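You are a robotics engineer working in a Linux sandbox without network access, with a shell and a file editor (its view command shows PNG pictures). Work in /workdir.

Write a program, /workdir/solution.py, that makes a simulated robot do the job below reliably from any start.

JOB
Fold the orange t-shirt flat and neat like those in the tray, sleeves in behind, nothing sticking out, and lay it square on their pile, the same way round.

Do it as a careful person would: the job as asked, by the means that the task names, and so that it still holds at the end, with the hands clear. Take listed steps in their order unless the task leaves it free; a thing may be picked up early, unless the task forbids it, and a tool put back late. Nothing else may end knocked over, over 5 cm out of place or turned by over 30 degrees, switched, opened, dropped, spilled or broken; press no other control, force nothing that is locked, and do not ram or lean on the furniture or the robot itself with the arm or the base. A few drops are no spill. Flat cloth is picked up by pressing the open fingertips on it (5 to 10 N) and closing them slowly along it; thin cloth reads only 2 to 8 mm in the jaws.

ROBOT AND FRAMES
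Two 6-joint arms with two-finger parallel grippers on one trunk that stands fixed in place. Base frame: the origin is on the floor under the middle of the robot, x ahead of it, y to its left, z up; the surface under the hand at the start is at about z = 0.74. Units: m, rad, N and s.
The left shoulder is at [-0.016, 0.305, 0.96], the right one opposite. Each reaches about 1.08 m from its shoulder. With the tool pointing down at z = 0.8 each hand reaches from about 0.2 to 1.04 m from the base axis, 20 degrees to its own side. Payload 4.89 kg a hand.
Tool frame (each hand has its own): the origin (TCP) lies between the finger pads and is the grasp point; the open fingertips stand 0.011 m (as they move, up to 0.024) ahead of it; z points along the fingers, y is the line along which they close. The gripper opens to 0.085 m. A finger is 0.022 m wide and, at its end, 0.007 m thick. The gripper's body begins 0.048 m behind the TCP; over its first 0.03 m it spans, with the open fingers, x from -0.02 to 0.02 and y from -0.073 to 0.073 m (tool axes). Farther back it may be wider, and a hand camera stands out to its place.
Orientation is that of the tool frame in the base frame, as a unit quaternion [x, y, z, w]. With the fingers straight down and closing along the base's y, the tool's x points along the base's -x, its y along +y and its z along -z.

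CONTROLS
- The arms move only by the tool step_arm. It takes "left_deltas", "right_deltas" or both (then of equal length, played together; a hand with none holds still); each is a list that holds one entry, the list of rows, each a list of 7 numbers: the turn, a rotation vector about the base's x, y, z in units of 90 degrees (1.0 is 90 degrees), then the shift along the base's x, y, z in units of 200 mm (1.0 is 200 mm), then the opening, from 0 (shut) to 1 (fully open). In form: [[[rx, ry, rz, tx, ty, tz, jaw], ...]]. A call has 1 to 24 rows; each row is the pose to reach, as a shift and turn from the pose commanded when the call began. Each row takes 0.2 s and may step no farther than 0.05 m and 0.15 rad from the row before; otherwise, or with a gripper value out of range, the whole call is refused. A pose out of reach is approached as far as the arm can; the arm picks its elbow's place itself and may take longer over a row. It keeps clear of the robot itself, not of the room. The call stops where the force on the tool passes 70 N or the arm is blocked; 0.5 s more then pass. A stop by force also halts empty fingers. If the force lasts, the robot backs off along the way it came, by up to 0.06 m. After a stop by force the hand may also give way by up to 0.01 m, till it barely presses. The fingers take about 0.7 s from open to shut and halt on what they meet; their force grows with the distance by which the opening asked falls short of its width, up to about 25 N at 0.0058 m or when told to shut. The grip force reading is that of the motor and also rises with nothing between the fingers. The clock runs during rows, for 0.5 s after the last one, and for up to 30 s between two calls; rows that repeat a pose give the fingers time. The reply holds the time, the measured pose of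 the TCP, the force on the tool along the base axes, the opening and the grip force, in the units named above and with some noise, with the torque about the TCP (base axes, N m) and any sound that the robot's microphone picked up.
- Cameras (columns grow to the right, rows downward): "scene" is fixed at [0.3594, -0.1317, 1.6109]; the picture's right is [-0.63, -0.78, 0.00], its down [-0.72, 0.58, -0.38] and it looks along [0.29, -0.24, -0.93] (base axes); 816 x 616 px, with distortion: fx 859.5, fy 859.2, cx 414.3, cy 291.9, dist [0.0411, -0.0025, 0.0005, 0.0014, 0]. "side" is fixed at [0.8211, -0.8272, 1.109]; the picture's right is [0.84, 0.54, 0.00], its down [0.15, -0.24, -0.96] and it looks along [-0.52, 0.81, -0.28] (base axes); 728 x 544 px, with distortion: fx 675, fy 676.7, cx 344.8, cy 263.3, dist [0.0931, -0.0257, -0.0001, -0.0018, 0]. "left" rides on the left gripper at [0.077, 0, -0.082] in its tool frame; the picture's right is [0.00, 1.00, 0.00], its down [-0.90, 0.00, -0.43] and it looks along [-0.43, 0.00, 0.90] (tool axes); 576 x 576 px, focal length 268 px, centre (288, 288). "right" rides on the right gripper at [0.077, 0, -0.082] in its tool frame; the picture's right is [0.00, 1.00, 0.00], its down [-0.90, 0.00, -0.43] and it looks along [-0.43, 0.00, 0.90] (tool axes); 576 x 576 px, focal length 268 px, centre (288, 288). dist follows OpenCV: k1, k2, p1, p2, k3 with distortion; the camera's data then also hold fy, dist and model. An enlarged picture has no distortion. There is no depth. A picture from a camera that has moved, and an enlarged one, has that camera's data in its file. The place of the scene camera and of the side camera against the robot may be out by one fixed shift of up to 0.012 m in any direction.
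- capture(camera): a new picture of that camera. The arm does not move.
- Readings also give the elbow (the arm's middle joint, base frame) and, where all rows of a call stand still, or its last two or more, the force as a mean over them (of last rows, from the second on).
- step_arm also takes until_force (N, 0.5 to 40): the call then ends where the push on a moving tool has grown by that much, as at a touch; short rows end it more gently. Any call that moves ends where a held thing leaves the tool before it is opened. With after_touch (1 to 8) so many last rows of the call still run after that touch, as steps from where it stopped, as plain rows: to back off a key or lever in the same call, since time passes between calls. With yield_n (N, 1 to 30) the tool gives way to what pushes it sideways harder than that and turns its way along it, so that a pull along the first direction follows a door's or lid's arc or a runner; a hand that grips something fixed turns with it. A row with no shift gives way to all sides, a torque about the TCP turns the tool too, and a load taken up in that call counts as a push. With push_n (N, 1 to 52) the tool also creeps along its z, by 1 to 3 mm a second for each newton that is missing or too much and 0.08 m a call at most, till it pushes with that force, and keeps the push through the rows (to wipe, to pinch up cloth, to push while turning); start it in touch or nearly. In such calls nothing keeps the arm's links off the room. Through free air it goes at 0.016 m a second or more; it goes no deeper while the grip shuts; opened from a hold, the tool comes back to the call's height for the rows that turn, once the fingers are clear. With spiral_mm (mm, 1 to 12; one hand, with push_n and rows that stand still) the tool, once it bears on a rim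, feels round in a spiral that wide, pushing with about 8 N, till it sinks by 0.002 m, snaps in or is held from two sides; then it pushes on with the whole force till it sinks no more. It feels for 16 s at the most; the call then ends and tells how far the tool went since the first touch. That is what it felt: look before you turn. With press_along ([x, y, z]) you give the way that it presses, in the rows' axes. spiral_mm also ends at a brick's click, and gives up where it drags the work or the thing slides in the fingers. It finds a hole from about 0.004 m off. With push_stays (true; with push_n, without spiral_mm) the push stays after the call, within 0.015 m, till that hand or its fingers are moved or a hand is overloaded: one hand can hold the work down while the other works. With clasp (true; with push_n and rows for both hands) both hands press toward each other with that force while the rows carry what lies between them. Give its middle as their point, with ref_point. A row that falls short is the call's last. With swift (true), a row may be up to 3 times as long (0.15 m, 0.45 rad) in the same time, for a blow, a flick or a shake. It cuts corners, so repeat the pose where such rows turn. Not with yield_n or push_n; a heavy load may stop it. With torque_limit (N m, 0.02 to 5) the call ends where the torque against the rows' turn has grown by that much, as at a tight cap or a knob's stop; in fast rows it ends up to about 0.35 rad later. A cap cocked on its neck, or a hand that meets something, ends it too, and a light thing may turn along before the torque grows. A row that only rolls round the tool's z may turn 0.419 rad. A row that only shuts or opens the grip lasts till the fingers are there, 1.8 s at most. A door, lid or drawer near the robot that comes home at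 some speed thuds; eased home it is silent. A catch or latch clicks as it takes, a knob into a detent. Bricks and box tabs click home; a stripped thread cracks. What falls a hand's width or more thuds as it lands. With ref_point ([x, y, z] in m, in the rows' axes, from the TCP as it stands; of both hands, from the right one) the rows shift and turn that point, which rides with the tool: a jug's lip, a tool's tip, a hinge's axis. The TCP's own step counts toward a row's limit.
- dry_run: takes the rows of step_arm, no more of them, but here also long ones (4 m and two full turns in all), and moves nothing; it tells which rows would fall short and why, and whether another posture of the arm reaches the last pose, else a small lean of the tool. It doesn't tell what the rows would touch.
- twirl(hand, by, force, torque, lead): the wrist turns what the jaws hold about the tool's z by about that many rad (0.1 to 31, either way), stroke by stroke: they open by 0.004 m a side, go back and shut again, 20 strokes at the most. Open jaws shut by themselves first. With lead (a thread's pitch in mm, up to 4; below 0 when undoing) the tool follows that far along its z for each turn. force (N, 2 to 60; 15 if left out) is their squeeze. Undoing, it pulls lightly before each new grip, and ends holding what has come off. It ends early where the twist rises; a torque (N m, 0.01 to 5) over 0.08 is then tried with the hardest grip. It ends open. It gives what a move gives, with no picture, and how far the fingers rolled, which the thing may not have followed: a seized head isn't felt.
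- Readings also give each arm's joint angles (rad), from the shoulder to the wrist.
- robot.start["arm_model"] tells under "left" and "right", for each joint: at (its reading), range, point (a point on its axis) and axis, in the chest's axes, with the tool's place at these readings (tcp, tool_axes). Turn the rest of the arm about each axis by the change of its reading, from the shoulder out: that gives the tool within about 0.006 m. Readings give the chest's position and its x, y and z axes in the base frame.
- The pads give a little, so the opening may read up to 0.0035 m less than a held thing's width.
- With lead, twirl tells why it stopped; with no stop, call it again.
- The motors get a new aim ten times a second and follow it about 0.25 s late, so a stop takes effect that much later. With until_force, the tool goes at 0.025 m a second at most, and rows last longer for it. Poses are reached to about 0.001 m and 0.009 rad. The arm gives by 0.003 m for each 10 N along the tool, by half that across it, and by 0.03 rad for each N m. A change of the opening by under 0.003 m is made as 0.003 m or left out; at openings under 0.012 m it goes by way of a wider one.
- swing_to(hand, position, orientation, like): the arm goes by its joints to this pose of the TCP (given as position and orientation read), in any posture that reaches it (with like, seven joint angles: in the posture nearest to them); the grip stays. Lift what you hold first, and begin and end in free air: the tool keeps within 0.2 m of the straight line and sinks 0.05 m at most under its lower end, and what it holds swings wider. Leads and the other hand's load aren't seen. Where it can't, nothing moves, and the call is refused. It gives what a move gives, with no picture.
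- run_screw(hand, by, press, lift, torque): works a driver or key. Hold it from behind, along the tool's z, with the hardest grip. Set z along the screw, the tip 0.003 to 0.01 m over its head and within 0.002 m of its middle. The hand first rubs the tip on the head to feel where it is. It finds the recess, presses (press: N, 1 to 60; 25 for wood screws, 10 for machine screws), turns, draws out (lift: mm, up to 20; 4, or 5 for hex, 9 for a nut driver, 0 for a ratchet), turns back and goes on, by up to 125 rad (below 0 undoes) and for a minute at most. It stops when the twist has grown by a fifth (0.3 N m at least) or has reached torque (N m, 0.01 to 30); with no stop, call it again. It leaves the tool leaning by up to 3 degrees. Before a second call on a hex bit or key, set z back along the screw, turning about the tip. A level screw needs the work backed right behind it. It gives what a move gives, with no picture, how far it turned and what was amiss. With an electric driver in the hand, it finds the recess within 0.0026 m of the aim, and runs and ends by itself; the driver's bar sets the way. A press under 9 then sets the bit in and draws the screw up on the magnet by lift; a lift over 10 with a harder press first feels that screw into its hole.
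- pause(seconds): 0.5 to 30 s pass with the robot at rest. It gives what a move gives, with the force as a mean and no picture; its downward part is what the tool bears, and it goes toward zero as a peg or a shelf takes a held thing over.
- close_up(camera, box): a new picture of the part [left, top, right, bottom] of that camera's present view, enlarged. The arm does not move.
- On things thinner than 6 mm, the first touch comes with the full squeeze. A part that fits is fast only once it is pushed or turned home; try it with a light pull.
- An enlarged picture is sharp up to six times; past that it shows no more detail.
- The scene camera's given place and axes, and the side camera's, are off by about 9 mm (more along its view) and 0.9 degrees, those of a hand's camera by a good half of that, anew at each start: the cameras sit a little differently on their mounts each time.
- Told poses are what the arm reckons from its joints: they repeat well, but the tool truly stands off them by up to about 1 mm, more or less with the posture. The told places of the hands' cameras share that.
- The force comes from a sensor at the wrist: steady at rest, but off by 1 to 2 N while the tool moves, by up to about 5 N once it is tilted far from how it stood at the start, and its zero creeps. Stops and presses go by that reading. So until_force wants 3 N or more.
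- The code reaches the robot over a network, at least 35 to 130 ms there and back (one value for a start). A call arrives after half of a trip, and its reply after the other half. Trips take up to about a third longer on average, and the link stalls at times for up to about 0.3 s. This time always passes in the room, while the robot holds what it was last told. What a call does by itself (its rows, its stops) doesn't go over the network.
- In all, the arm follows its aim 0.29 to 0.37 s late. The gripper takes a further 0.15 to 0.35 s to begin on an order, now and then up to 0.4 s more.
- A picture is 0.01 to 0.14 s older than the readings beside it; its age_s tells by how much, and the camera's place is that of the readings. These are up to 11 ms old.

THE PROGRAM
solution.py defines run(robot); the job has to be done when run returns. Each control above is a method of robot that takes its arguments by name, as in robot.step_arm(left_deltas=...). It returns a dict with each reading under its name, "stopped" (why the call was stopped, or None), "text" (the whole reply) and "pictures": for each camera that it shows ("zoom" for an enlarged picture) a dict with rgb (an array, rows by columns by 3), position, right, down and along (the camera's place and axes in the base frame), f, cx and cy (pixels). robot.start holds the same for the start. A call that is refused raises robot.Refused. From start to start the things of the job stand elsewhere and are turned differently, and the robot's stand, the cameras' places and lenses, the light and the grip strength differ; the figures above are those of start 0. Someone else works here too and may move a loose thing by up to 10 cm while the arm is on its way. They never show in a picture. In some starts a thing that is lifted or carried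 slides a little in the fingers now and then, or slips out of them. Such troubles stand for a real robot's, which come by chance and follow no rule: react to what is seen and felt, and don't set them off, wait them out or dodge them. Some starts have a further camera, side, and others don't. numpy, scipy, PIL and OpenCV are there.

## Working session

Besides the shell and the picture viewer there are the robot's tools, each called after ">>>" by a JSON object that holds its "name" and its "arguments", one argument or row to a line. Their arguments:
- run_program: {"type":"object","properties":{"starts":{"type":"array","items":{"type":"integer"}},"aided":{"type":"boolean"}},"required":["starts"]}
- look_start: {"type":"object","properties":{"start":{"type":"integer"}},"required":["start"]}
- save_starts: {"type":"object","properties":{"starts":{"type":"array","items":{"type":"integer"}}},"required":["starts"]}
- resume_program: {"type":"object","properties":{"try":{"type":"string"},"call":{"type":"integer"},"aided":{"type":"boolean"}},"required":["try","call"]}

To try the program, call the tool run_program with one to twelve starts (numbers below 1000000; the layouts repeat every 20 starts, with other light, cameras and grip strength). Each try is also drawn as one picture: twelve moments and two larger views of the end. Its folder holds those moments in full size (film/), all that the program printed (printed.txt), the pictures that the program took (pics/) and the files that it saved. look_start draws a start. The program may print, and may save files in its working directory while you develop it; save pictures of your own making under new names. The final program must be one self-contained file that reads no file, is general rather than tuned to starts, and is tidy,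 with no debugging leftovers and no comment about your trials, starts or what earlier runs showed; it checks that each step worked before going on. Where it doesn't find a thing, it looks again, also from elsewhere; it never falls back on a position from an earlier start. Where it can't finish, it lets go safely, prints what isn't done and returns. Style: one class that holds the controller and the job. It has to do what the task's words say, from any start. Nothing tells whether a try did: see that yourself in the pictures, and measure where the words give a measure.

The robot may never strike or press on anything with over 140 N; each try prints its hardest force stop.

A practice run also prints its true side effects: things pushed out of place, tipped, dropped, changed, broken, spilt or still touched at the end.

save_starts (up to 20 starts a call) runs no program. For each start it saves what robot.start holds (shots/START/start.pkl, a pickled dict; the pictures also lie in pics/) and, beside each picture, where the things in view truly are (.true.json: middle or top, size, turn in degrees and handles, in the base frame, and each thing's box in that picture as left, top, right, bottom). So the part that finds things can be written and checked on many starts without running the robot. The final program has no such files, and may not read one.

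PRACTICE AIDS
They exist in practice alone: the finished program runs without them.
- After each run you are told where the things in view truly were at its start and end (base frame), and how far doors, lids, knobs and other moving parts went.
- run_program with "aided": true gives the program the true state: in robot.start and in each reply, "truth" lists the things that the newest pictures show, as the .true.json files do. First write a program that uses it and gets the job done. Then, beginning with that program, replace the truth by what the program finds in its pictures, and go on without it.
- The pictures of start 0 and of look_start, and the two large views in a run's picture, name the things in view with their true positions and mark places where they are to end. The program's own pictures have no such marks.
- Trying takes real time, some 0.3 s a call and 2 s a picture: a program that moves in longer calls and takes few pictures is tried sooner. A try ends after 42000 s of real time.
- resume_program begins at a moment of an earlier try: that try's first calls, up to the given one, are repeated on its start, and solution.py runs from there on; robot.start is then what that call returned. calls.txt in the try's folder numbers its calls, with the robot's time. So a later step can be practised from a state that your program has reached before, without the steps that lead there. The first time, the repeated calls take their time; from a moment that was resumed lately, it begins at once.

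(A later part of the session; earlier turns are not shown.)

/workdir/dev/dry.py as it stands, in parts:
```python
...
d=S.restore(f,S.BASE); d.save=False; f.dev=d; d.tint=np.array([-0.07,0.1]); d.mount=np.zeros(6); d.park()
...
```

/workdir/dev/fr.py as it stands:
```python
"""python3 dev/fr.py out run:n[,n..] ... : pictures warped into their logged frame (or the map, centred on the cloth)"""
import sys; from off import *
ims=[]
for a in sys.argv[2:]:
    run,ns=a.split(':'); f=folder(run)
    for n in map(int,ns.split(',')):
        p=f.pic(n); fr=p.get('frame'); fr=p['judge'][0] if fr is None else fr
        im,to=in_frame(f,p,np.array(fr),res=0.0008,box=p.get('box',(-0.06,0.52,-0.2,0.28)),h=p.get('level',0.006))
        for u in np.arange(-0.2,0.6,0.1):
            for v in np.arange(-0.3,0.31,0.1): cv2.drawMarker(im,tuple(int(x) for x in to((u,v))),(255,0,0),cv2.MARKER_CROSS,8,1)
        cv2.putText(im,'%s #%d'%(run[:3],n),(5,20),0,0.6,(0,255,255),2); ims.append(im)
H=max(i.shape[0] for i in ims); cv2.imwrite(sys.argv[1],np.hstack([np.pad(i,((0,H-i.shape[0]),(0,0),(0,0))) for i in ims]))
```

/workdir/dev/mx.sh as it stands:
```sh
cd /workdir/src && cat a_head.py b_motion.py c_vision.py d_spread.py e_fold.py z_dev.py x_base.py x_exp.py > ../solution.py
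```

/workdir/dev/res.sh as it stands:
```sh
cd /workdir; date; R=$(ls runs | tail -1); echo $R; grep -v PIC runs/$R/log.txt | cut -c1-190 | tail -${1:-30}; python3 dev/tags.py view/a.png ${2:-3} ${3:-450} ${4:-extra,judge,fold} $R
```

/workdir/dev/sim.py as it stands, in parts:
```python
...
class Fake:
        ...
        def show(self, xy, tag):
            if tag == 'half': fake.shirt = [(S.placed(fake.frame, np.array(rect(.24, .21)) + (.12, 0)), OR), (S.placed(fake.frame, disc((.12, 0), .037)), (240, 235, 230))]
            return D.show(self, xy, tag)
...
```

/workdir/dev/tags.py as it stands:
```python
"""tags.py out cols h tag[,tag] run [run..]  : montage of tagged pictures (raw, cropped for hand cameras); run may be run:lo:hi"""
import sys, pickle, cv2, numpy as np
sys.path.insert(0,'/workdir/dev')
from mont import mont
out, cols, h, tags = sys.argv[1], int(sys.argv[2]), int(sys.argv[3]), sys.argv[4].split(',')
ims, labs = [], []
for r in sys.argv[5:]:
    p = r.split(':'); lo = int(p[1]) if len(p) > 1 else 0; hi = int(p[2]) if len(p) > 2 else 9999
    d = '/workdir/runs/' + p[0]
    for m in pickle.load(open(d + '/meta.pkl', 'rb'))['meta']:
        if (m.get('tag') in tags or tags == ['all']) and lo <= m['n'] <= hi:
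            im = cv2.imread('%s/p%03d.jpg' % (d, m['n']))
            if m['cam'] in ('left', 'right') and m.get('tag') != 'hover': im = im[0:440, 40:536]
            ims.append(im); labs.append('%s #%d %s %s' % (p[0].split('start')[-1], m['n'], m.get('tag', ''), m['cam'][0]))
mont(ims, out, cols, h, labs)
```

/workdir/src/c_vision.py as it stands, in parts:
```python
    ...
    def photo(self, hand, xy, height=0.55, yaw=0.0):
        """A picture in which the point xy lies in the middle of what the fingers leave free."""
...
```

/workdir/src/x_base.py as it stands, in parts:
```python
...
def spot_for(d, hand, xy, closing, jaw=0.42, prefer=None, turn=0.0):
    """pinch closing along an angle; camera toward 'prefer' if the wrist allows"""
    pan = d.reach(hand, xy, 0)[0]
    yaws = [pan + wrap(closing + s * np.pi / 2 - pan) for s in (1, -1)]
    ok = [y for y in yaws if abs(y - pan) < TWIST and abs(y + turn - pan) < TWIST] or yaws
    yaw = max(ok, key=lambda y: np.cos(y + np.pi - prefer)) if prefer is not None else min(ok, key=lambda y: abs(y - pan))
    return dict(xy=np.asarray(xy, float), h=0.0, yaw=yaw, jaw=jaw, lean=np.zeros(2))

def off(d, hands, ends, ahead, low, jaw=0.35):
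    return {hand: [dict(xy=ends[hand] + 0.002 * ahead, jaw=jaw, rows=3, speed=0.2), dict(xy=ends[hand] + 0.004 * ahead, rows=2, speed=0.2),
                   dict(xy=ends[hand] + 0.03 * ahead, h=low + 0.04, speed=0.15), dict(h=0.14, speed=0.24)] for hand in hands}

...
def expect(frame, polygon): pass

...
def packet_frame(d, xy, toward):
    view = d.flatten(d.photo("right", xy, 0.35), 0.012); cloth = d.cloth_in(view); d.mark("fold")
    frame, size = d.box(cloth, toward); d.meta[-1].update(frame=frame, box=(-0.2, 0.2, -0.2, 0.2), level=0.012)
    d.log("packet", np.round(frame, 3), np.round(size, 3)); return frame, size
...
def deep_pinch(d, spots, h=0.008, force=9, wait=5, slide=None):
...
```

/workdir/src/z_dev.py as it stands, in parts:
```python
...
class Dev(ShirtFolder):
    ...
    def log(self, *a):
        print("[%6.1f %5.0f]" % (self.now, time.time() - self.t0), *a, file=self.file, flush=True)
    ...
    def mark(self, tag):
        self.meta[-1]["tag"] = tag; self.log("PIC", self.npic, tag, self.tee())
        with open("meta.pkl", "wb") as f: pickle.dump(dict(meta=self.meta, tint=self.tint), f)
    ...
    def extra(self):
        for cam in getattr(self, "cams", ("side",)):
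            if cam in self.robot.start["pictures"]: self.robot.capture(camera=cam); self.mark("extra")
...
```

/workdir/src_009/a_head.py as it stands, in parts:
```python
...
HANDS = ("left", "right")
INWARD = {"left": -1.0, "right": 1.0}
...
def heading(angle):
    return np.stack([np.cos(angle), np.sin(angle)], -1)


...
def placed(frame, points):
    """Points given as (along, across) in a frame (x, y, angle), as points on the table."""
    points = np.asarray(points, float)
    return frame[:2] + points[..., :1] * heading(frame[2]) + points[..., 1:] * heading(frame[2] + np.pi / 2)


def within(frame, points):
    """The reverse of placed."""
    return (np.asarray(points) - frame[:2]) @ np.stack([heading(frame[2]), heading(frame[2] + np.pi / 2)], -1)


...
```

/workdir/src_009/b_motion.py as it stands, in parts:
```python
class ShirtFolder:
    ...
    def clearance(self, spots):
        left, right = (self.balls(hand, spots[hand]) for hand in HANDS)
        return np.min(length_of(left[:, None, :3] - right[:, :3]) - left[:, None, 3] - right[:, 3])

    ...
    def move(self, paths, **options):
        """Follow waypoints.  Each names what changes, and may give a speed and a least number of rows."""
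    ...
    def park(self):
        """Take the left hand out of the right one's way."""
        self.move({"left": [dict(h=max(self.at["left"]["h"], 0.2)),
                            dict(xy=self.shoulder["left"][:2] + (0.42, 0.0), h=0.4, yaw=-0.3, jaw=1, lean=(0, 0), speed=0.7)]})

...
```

View /workdir/view/a.png

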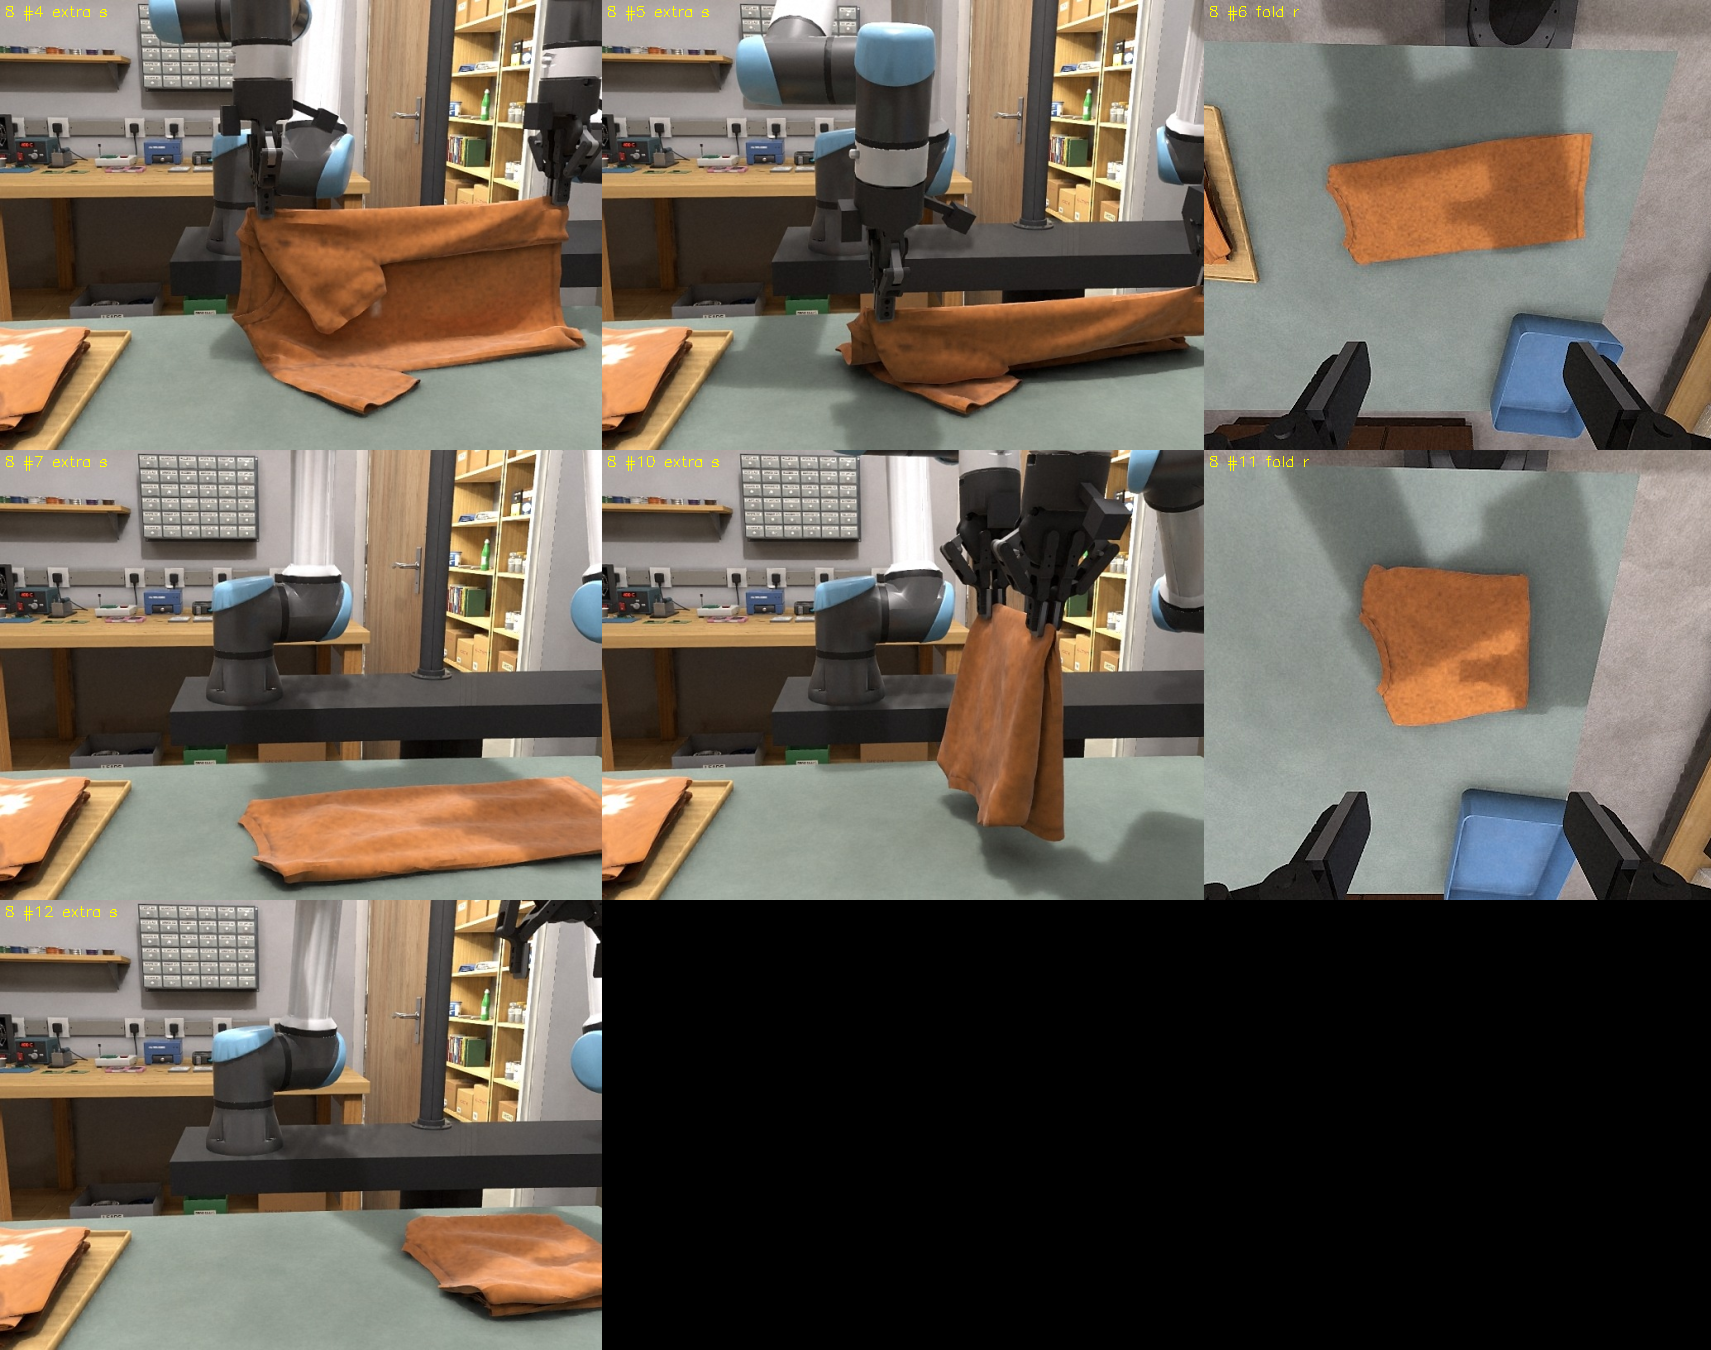

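View /workdir/view/b.png

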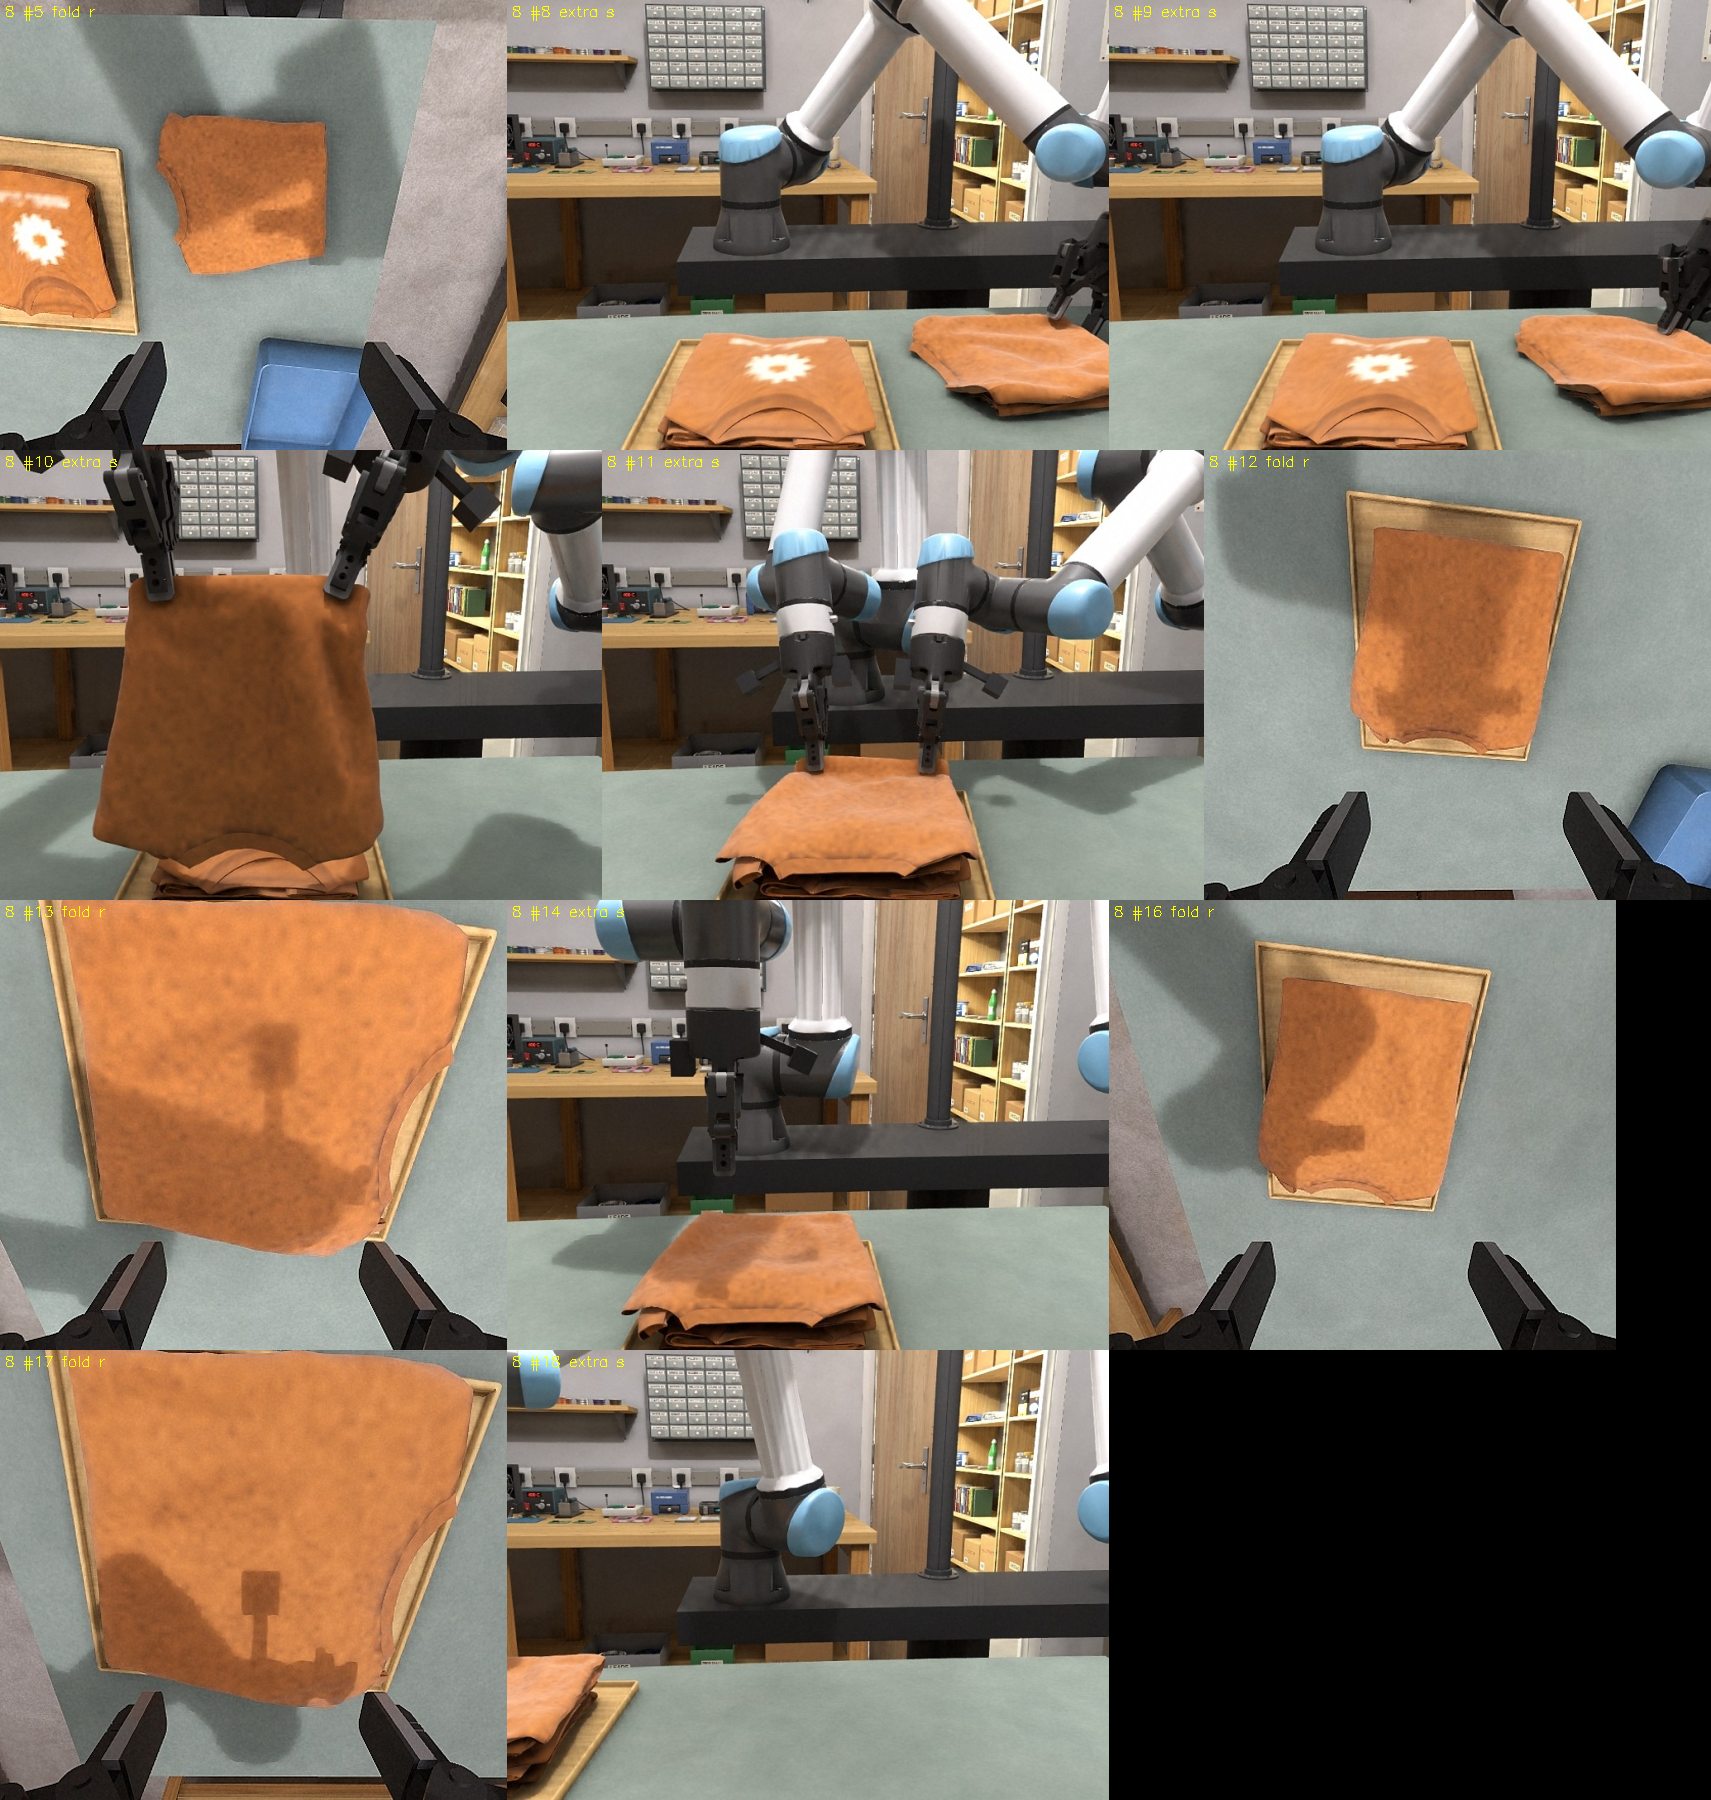

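View /workdir/view/maps.png

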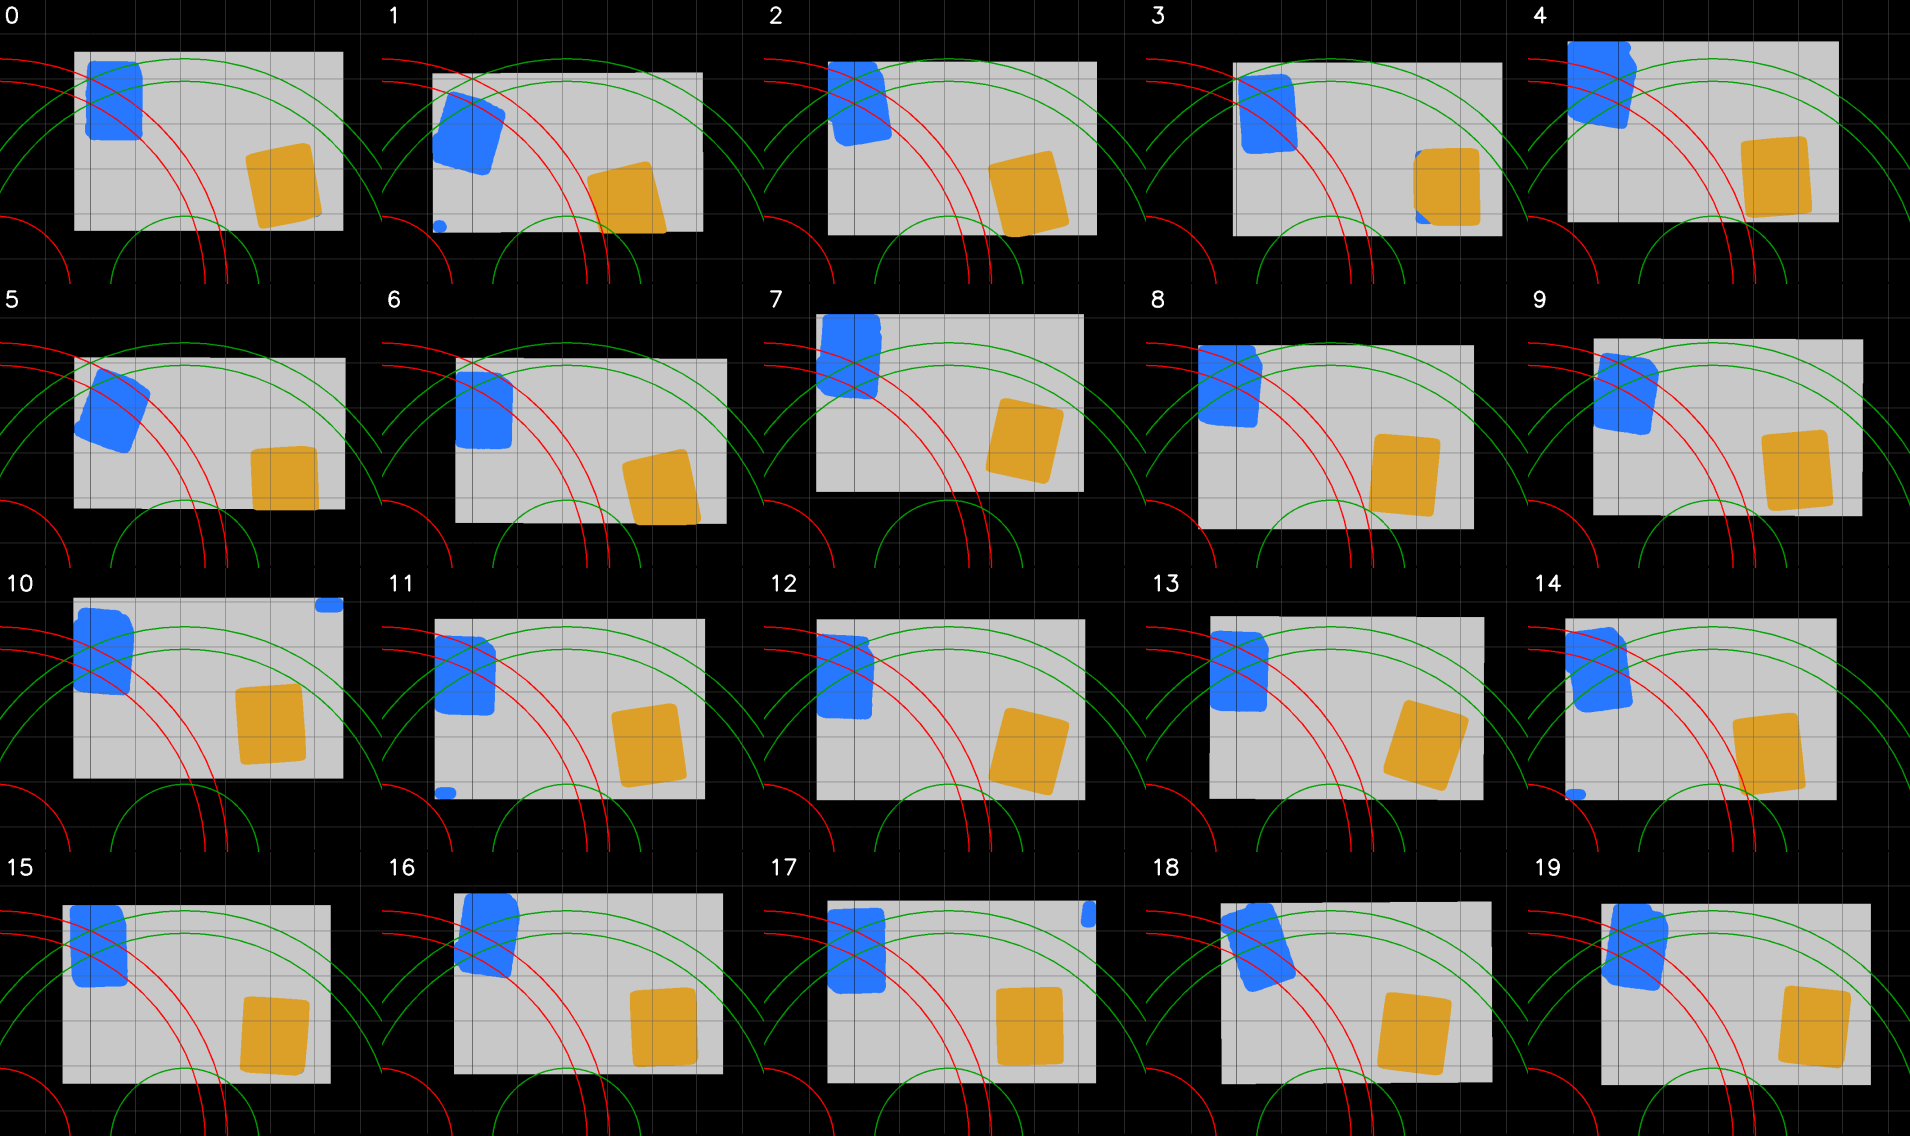

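```bash
cd /workdir; sed -n 165,200p runs/017_start8/calls.txt | cut -c1-110; grep -v PIC runs/017_start8/log.txt | cut -c1-200; cat dev/dry.py; python3 dev/fr.py view/a.png 017_start8:6,11 018_start8:12
```

```text
165 253.3 s capture
166 254.8 s step_arm
167 257.2 s step_arm
168 257.2 s capture
169 260.0 s step_arm
170 260.1 s capture
171 260.2 s capture
172 262.0 s step_arm
173 265.1 s step_arm
174 268.2 s step_arm
175 270.5 s step_arm
176 270.6 s capture
177 273.4 s step_arm
178 273.4 s capture
179 283.2 s step_arm
180 285.1 s step_arm
181 287.0 s step_arm
182 287.1 s capture
183 287.2 s capture
184 289.8 s step_arm
185 289.9 s capture
186 290.0 s capture
187 291.7 s step_arm
188 294.9 s step_arm
189 298.4 s step_arm
190 298.4 s capture
191 304.0 s step_arm
192 306.2 s step_arm
193 307.8 s step_arm
194 307.8 s capture
195 307.9 s capture
[ 257.2     2]   #1 right_d,swift rows 3 dt 2.4  | r [0.599, -0.3, 1.314] w0.0851 F[-0.3, -1.6, 0.3]
[ 257.2     2] JUDGE frame [ 0.375 -0.369  0.333] spread 0.981 sleeves 0.05 up 0 area 0.1632
[ 260.0     4]   #3 left_de,right_d,swift rows 9 dt 2.8  | l [0.354, -0.272, 0.904] w0.0358 F[0.3, 0.3, 0.4] | r [0.743, -0.13, 0.918] w0.0358 F[-0.5, -1.2, 0.7]
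[ 262.0    10]   #6 left_de,right_d rows 5 dt 2.0  | l [0.355, -0.272, 0.767] w0.0358 F[0.2, -0.2, 0.3] | r [0.744, -0.129, 0.766] w0.0358 F[-0.7, -1.0, 1.5]
[ 265.1    44]   #7 left_de,right_d,push_n,press_a rows 9 dt 3.1  | l [0.356, -0.272, 0.767] w0.0035 F[0.8, -0.8, 6.0] | r [0.744, -0.13, 0.766] w0.0032 F[0.9, -1.0, 8.0]
[ 268.2    76]   #8 left_de,right_d,swift rows 12 dt 3.1  | l [0.568, 0.06, 1.15] w0.0035 F[-0.1, -0.4, -0.3] | r [0.627, -0.362, 1.15] w0.0032 F[-0.7, -0.5, -0.3]
[ 270.5   100]   #9 left_de,right_d rows 8 dt 2.3  | l [0.365, 0.032, 0.956] w0.0035 F[0.3, -0.4, 0.1] | r [0.424, -0.39, 0.956] w0.0032 F[0.1, 0.2, 1.2]
[ 273.4   127]   #11 left_de,right_d rows 6 dt 2.9  | l [0.476, 0.047, 0.858] w0.0035 F[-0.4, -0.3, -0.4] | r [0.536, -0.375, 0.858] w0.0032 F[-1.5, -0.7, -0.6]
[ 283.2   196]   #13 left_de,right_d rows 14 dt 9.8  | l [0.596, 0.065, 0.902] w0.0301 F[-1.5, 0.0, -0.6] | r [0.656, -0.359, 0.901] w0.0291 F[-1.1, -1.5, -0.2]
[ 285.1   198]   #14 left_de,swift rows 5 dt 1.9  | l [0.479, 0.42, 1.163] w0.0851 F[0.0, -0.3, 0.3]
[ 287.0   199]   #15 right_d,swift rows 6 dt 1.9  | r [0.513, -0.178, 1.214] w0.0851 F[-0.4, -1.4, 0.5]
[ 287.0   201] mid 0.23569210533832194 -0.09198258974914948 0.09891969260690804
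[ 289.8   203]   #18 left_de,right_d,swift rows 9 dt 2.8  | l [0.574, -0.164, 0.902] w0.0467 F[-0.1, 0.4, -0.1] | r [0.438, -0.183, 0.903] w0.0474 F[0.0, -0.6, 1.4]
[ 291.7   209]   #21 left_de,right_d rows 5 dt 1.9  | l [0.575, -0.164, 0.769] w0.0467 F[-0.3, -0.2, 0.4] | r [0.438, -0.183, 0.77] w0.0474 F[-0.7, -1.0, 0.6]
[ 294.9   247]   #22 left_de,right_d,push_n,press_a rows 12 dt 3.2  | l [0.574, -0.165, 0.769] w0.0067 F[1.9, -1.2, 8.9] | r [0.439, -0.182, 0.769] w0.0070 F[-0.2, -2.2, 11.7]
[ 298.4   288]   #23 left_de,right_d rows 13 dt 3.5  | l [0.582, -0.211, 1.02] w0.0064 F[-0.1, -0.6, 0.0] | r [0.442, -0.232, 1.02] w0.0064 F[-0.1, -0.2, 1.2]
[ 304.0   343]   #25 left_de,right_d rows 20 dt 5.6  | l [0.542, 0.084, 0.898] w0.0384 F[0.1, 1.0, -1.1] | r [0.402, 0.063, 0.9] w0.0384 F[1.3, 0.5, 0.3]
[ 306.2   344]   #26 left_de,swift rows 8 dt 2.2  | l [0.479, 0.42, 1.164] w0.0851 F[0.1, 0.2, 0.1]
[ 307.8   345]   #27 right_d,swift rows 4 dt 1.6  | r [0.508, -0.058, 1.113] w0.0851 F[-0.3, -0.6, 0.3]
[ 307.8   346] packet [ 0.488 -0.068 -1.453] [0.237 0.218]
"""run the experiment against the kinematic fake, with a flat shirt drawn at a frame"""
import sys, os, numpy as np
import sim
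S=sim.S
os.makedirs('/tmp/f_start8',exist_ok=True); os.chdir('/tmp/f_start8')
f=sim.Fake(int(S.BASE.split('start')[-1])%20); fr=np.array(eval(sys.argv[1])); f.shirt=sim.tee(fr,False)[:1] if len(sys.argv)<3 else [(S.placed(fr,eval(sys.argv[2])),sim.OR)]
d=S.restore(f,S.BASE); d.save=False; f.dev=d; d.tint=np.array([-0.07,0.1]); d.mount=np.zeros(6); d.park()
def ex(frame, poly): f.shirt=[(S.placed(frame,poly),sim.OR)]
S.expect=ex
def et(dy): f.tray=f.tray+dy
S.expect_tray=et
S.experiment(d); print(f.worst, f.s['time'])
```

View /workdir/view/a.png

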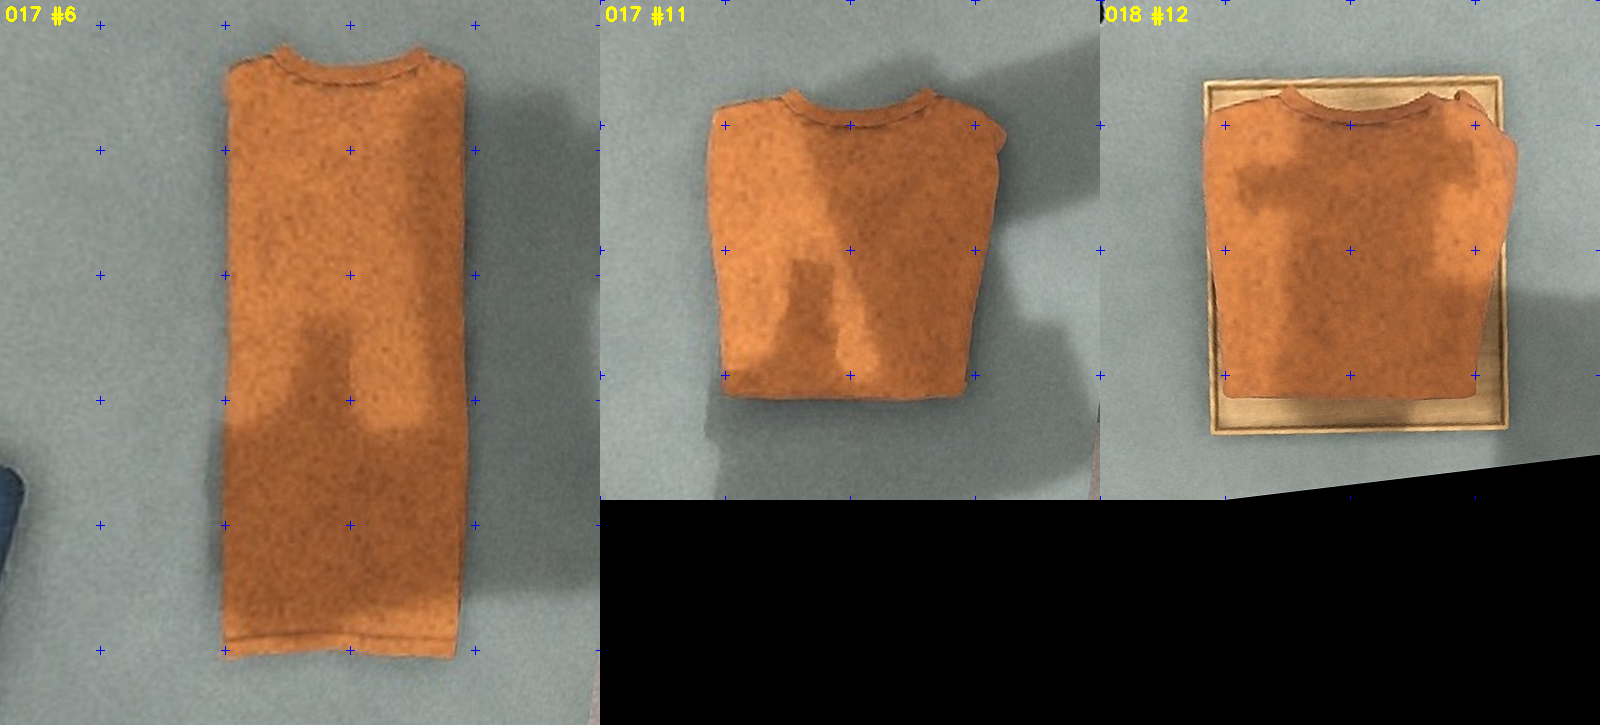

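```bash
cd /workdir; cp src/x_exp.py dev/x018.py; cat > src/x_exp.py <<'E'

BASE = "009_start8"
def experiment(d):
    axis = np.radians(-82); new = np.array([0.47, 0.06, axis]); D = heading(axis + np.pi / 2); A = heading(axis)
    view = d.show(placed(new, (0.24, 0.0)), "fold"); d.meta[-1]["frame"] = new
    local = within(new, view["points"]); hem = np.median([local[abs(local[:, 1] - v) < 0.005, 0].min() for v in (-0.07, 0, 0.07)])
    band = local[abs(local[:, 0] - 0.42) < 0.02, 1]
    vs = dict(left=band.max() - 0.024, right=band.min() + 0.024); U = hem + 0.432
    d.log("hem", hem, vs)
    spots = {x: dict(spot_for(d, x, placed(new, (U, vs[x])), axis, jaw=0.55, prefer=axis - INWARD[x] * np.pi / 2), lean=-0.15 * INWARD[x] * D) for x in HANDS}
    d.log("gap", d.clearance(spots))
    deep_pinch(d, spots, h=0.005, force=8)
    def at(u, h, f=0.0, **k): return {x: dict(k, xy=placed(new, (u, vs[x] - 0.002 * INWARD[x])), h=h, lean=spots[x]["lean"] + f * A) for x in HANDS}
    def go(*w): d.move({x: [y[x] for y in w] for x in HANDS})
    F, over = 0.02, 0.195
    go(at(U - 0.01, 0.06, speed=0.2), at(U - 0.12, 0.3, speed=0.3), at(F + 0.22, 0.45, speed=0.3), at(F + 0.25, 0.45, speed=0.2, rows=2)); d.extra()
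    go(at(F + 0.21, 0.40, speed=0.2), at(F - 0.015, over + 0.01, speed=0.2)); d.extra()
    ends = {x: w["xy"] for x, w in at(F + over, 0).items()}; rest = off(d, HANDS, ends, A, 0.022, 0.45)
    path = [at(F + 0.03, over - 0.025, speed=0.15), at(F + 0.11, 0.11, 0.15, speed=0.15), at(F + over - 0.025, 0.045, 0.3, speed=0.15), at(F + over, 0.022, 0.35, speed=0.12)]
    d.move({x: [p[x] for p in path] + rest[x] for x in HANDS}); d.park()
    expect(new, [(0,-.1),(0,.1),(.24,.1),(.24,-.1)])
    packet_frame(d, placed(new, (0.13, 0)), axis); d.extra()
    d.photo("right", placed(new, (0.25, 0)), 0.14, 0.0); d.mark("fold")
E
sh dev/mx.sh; cd dev; python3 dry.py "[.47,.06,-1.431]" "[(0,-.093),(0,.099),(.47,.099),(.47,-.093)]" | tail -3; grep -v PIC /tmp/f_start8/log.txt | cut -c1-180
```

```text
{} 28.200000000000003
[   1.8     0]   #1 left_de,swift rows 5 dt 1.8  | l [0.48, 0.42, 1.164] w0.0850 F[0.0, 0.0, 0.0]
[   3.8     0]   #2 right_d,swift rows 6 dt 2.0  | r [0.514, -0.178, 1.214] w0.0850 F[0.0, 0.0, 0.0]
[   3.8     0] hem -0.0002783462019201157 {'left': np.float64(0.07654688099926418), 'right': np.float64(-0.06926731427216354)}
[   3.8     0] gap 0.046515685316187126
[   6.6     0]   #4 left_de,right_d,swift rows 10 dt 2.8  | l [0.604, -0.351, 0.903] w0.0468 F[0.0, 0.0, 0.0] | r [0.458, -0.378, 0.904] w0.0468 F[0.0, 0.0, 0.0]
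[   8.4     0]   #7 left_de,right_d rows 5 dt 1.8  | l [0.605, -0.352, 0.771] w0.0468 F[0.0, 0.0, 0.0] | r [0.458, -0.378, 0.77] w0.0468 F[0.0, 0.0, 0.0]
[  11.6     0]   #8 left_de,right_d,push_n,press_a rows 12 dt 3.2  | l [0.604, -0.352, 0.771] w0.0030 F[0.0, 0.0, 0.0] | r [0.459, -0.377, 0.77] w0.0030 F[0.0, 0.0, 0.0]
[  14.8     0]   #9 left_de,right_d,swift rows 12 dt 3.2  | l [0.583, -0.191, 1.213] w0.0030 F[0.0, 0.0, 0.0] | r [0.433, -0.218, 1.214] w0.0030 F[0.0, 0.0, 0.0]
[  17.6     0]   #11 left_de,right_d rows 10 dt 2.8  | l [0.552, 0.066, 0.969] w0.0030 F[0.0, 0.0, 0.0] | r [0.397, 0.045, 0.969] w0.0030 F[0.0, 0.0, 0.0]
[  22.6     0]   #13 left_de,right_d rows 21 dt 5.0  | l [0.585, -0.178, 0.903] w0.0383 F[0.0, 0.0, 0.0] | r [0.431, -0.201, 0.902] w0.0383 F[0.0, 0.0, 0.0]
[  25.0     0]   #14 left_de,swift rows 8 dt 2.4  | l [0.48, 0.42, 1.164] w0.0850 F[0.0, 0.0, 0.0]
[  26.6     0]   #15 right_d,swift rows 4 dt 1.6  | r [0.51, -0.069, 1.114] w0.0850 F[0.0, 0.0, 0.0]
[  26.6     0] packet [ 0.485 -0.059 -1.43 ] [0.238 0.199]
[  28.2     0]   #18 right_d,swift rows 4 dt 1.6  | r [0.552, -0.188, 0.904] w0.0850 F[0.0, 0.0, 0.0]
```

>>> {"name": "resume_program", "arguments": {
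  "try": "017_start8",
  "call": 183,
  "aided": true
}}

```text
start 8: the program ran to its end; ended at 316 s after 18 calls; force stops 0; side effects: none; picture: runs/019_start8/film.png
truly, at the start (base frame, m): orange t-shirt middle [0.529, -0.31, 0.775], its own corners (two of the hem, then the upper outer ends) [[0.448, -0.305, 0.742], [0.524, -0.287, 0.741], [0.546, -0.408, 0.741], [0.468, -0.237, 0.743]], the middle of its top edge [0.62, -0.363, 0.741], 17% lying open; folded club shirt middle [0.507, -0.724, 0.776], turned -93.0 degrees; folded club shirt middle [0.505, -0.736, 0.755], turned -96.0 degrees; shirt tray middle [0.506, -0.731, 0.747], turned -95.0 degrees
truly, at the end (base frame, m): orange t-shirt middle [0.487, -0.071, 0.754], its own corners (two of the hem, then the upper outer ends) [[0.349, -0.212, 0.762], [0.631, -0.164, 0.749], [0.541, 0.002, 0.755], [0.487, -0.04, 0.75]], the middle of its top edge [0.501, -0.156, 0.746], 32% lying open
```

```bash
cd /workdir; sh dev/res.sh 22 3 450 extra,fold
```

```text
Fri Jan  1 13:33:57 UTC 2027
019_start8
[ 288.6     1]   #1 right_d,swift rows 3 dt 1.4  | r [0.514, -0.178, 1.214] w0.0851 F[-0.4, -1.2, 0.6]
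[ 288.6     2] hem -0.002976138363454657 {'left': np.float64(0.0753692707434992), 'right': np.float64(-0.06750089888851607)}
[ 288.6     2] gap 0.04395665610240095
[ 291.4     4]   #3 left_de,right_d,swift rows 10 dt 2.8  | l [0.6, -0.349, 0.904] w0.0474 F[0.1, 0.5, 0.1] | r [0.46, -0.375, 0.904] w0.0467 F[0.9, -0.1, 0.7]
[ 293.3    12]   #6 left_de,right_d rows 5 dt 1.9  | l [0.604, -0.35, 0.771] w0.0474 F[-0.2, 0.6, 3.0] | r [0.46, -0.374, 0.77] w0.0467 F[-0.5, -0.7, 1.3]
[ 296.4    55]   #7 left_de,right_d,push_n,press_a rows 12 dt 3.1  | l [0.603, -0.35, 0.77] w0.0048 F[0.1, -0.6, 7.1] | r [0.462, -0.374, 0.769] w0.0077 F[-0.3, 0.0, 7.2]
[ 299.5   102]   #8 left_de,right_d,swift rows 12 dt 3.1  | l [0.581, -0.191, 1.208] w0.0045 F[-0.8, 0.3, -0.5] | r [0.435, -0.217, 1.212] w0.0070 F[1.8, -0.3, 0.6]
[ 302.5   145]   #10 left_de,right_d rows 10 dt 3.0  | l [0.55, 0.067, 0.963] w0.0045 F[-1.4, -0.5, 0.0] | r [0.398, 0.045, 0.966] w0.0070 F[0.9, -1.0, 0.6]
[ 308.8   210]   #12 left_de,right_d rows 21 dt 6.3  | l [0.584, -0.178, 0.904] w0.0384 F[-0.2, 0.0, 0.3] | r [0.432, -0.201, 0.902] w0.0384 F[-1.6, -0.5, 0.6]
[ 311.3   211]   #13 left_de,swift rows 8 dt 2.5  | l [0.48, 0.42, 1.163] w0.0851 F[0.2, -0.3, 0.1]
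[ 313.7   212]   #14 right_d,swift rows 4 dt 2.4  | r [0.512, -0.07, 1.113] w0.0851 F[-0.7, 0.0, 0.5]
[ 313.7   213] packet [ 0.48  -0.075 -1.422] [0.211 0.271]
[ 315.5   215]   #17 right_d,swift rows 4 dt 1.8  | r [0.553, -0.188, 0.904] w0.0851 F[-0.2, -1.1, 0.7]
```

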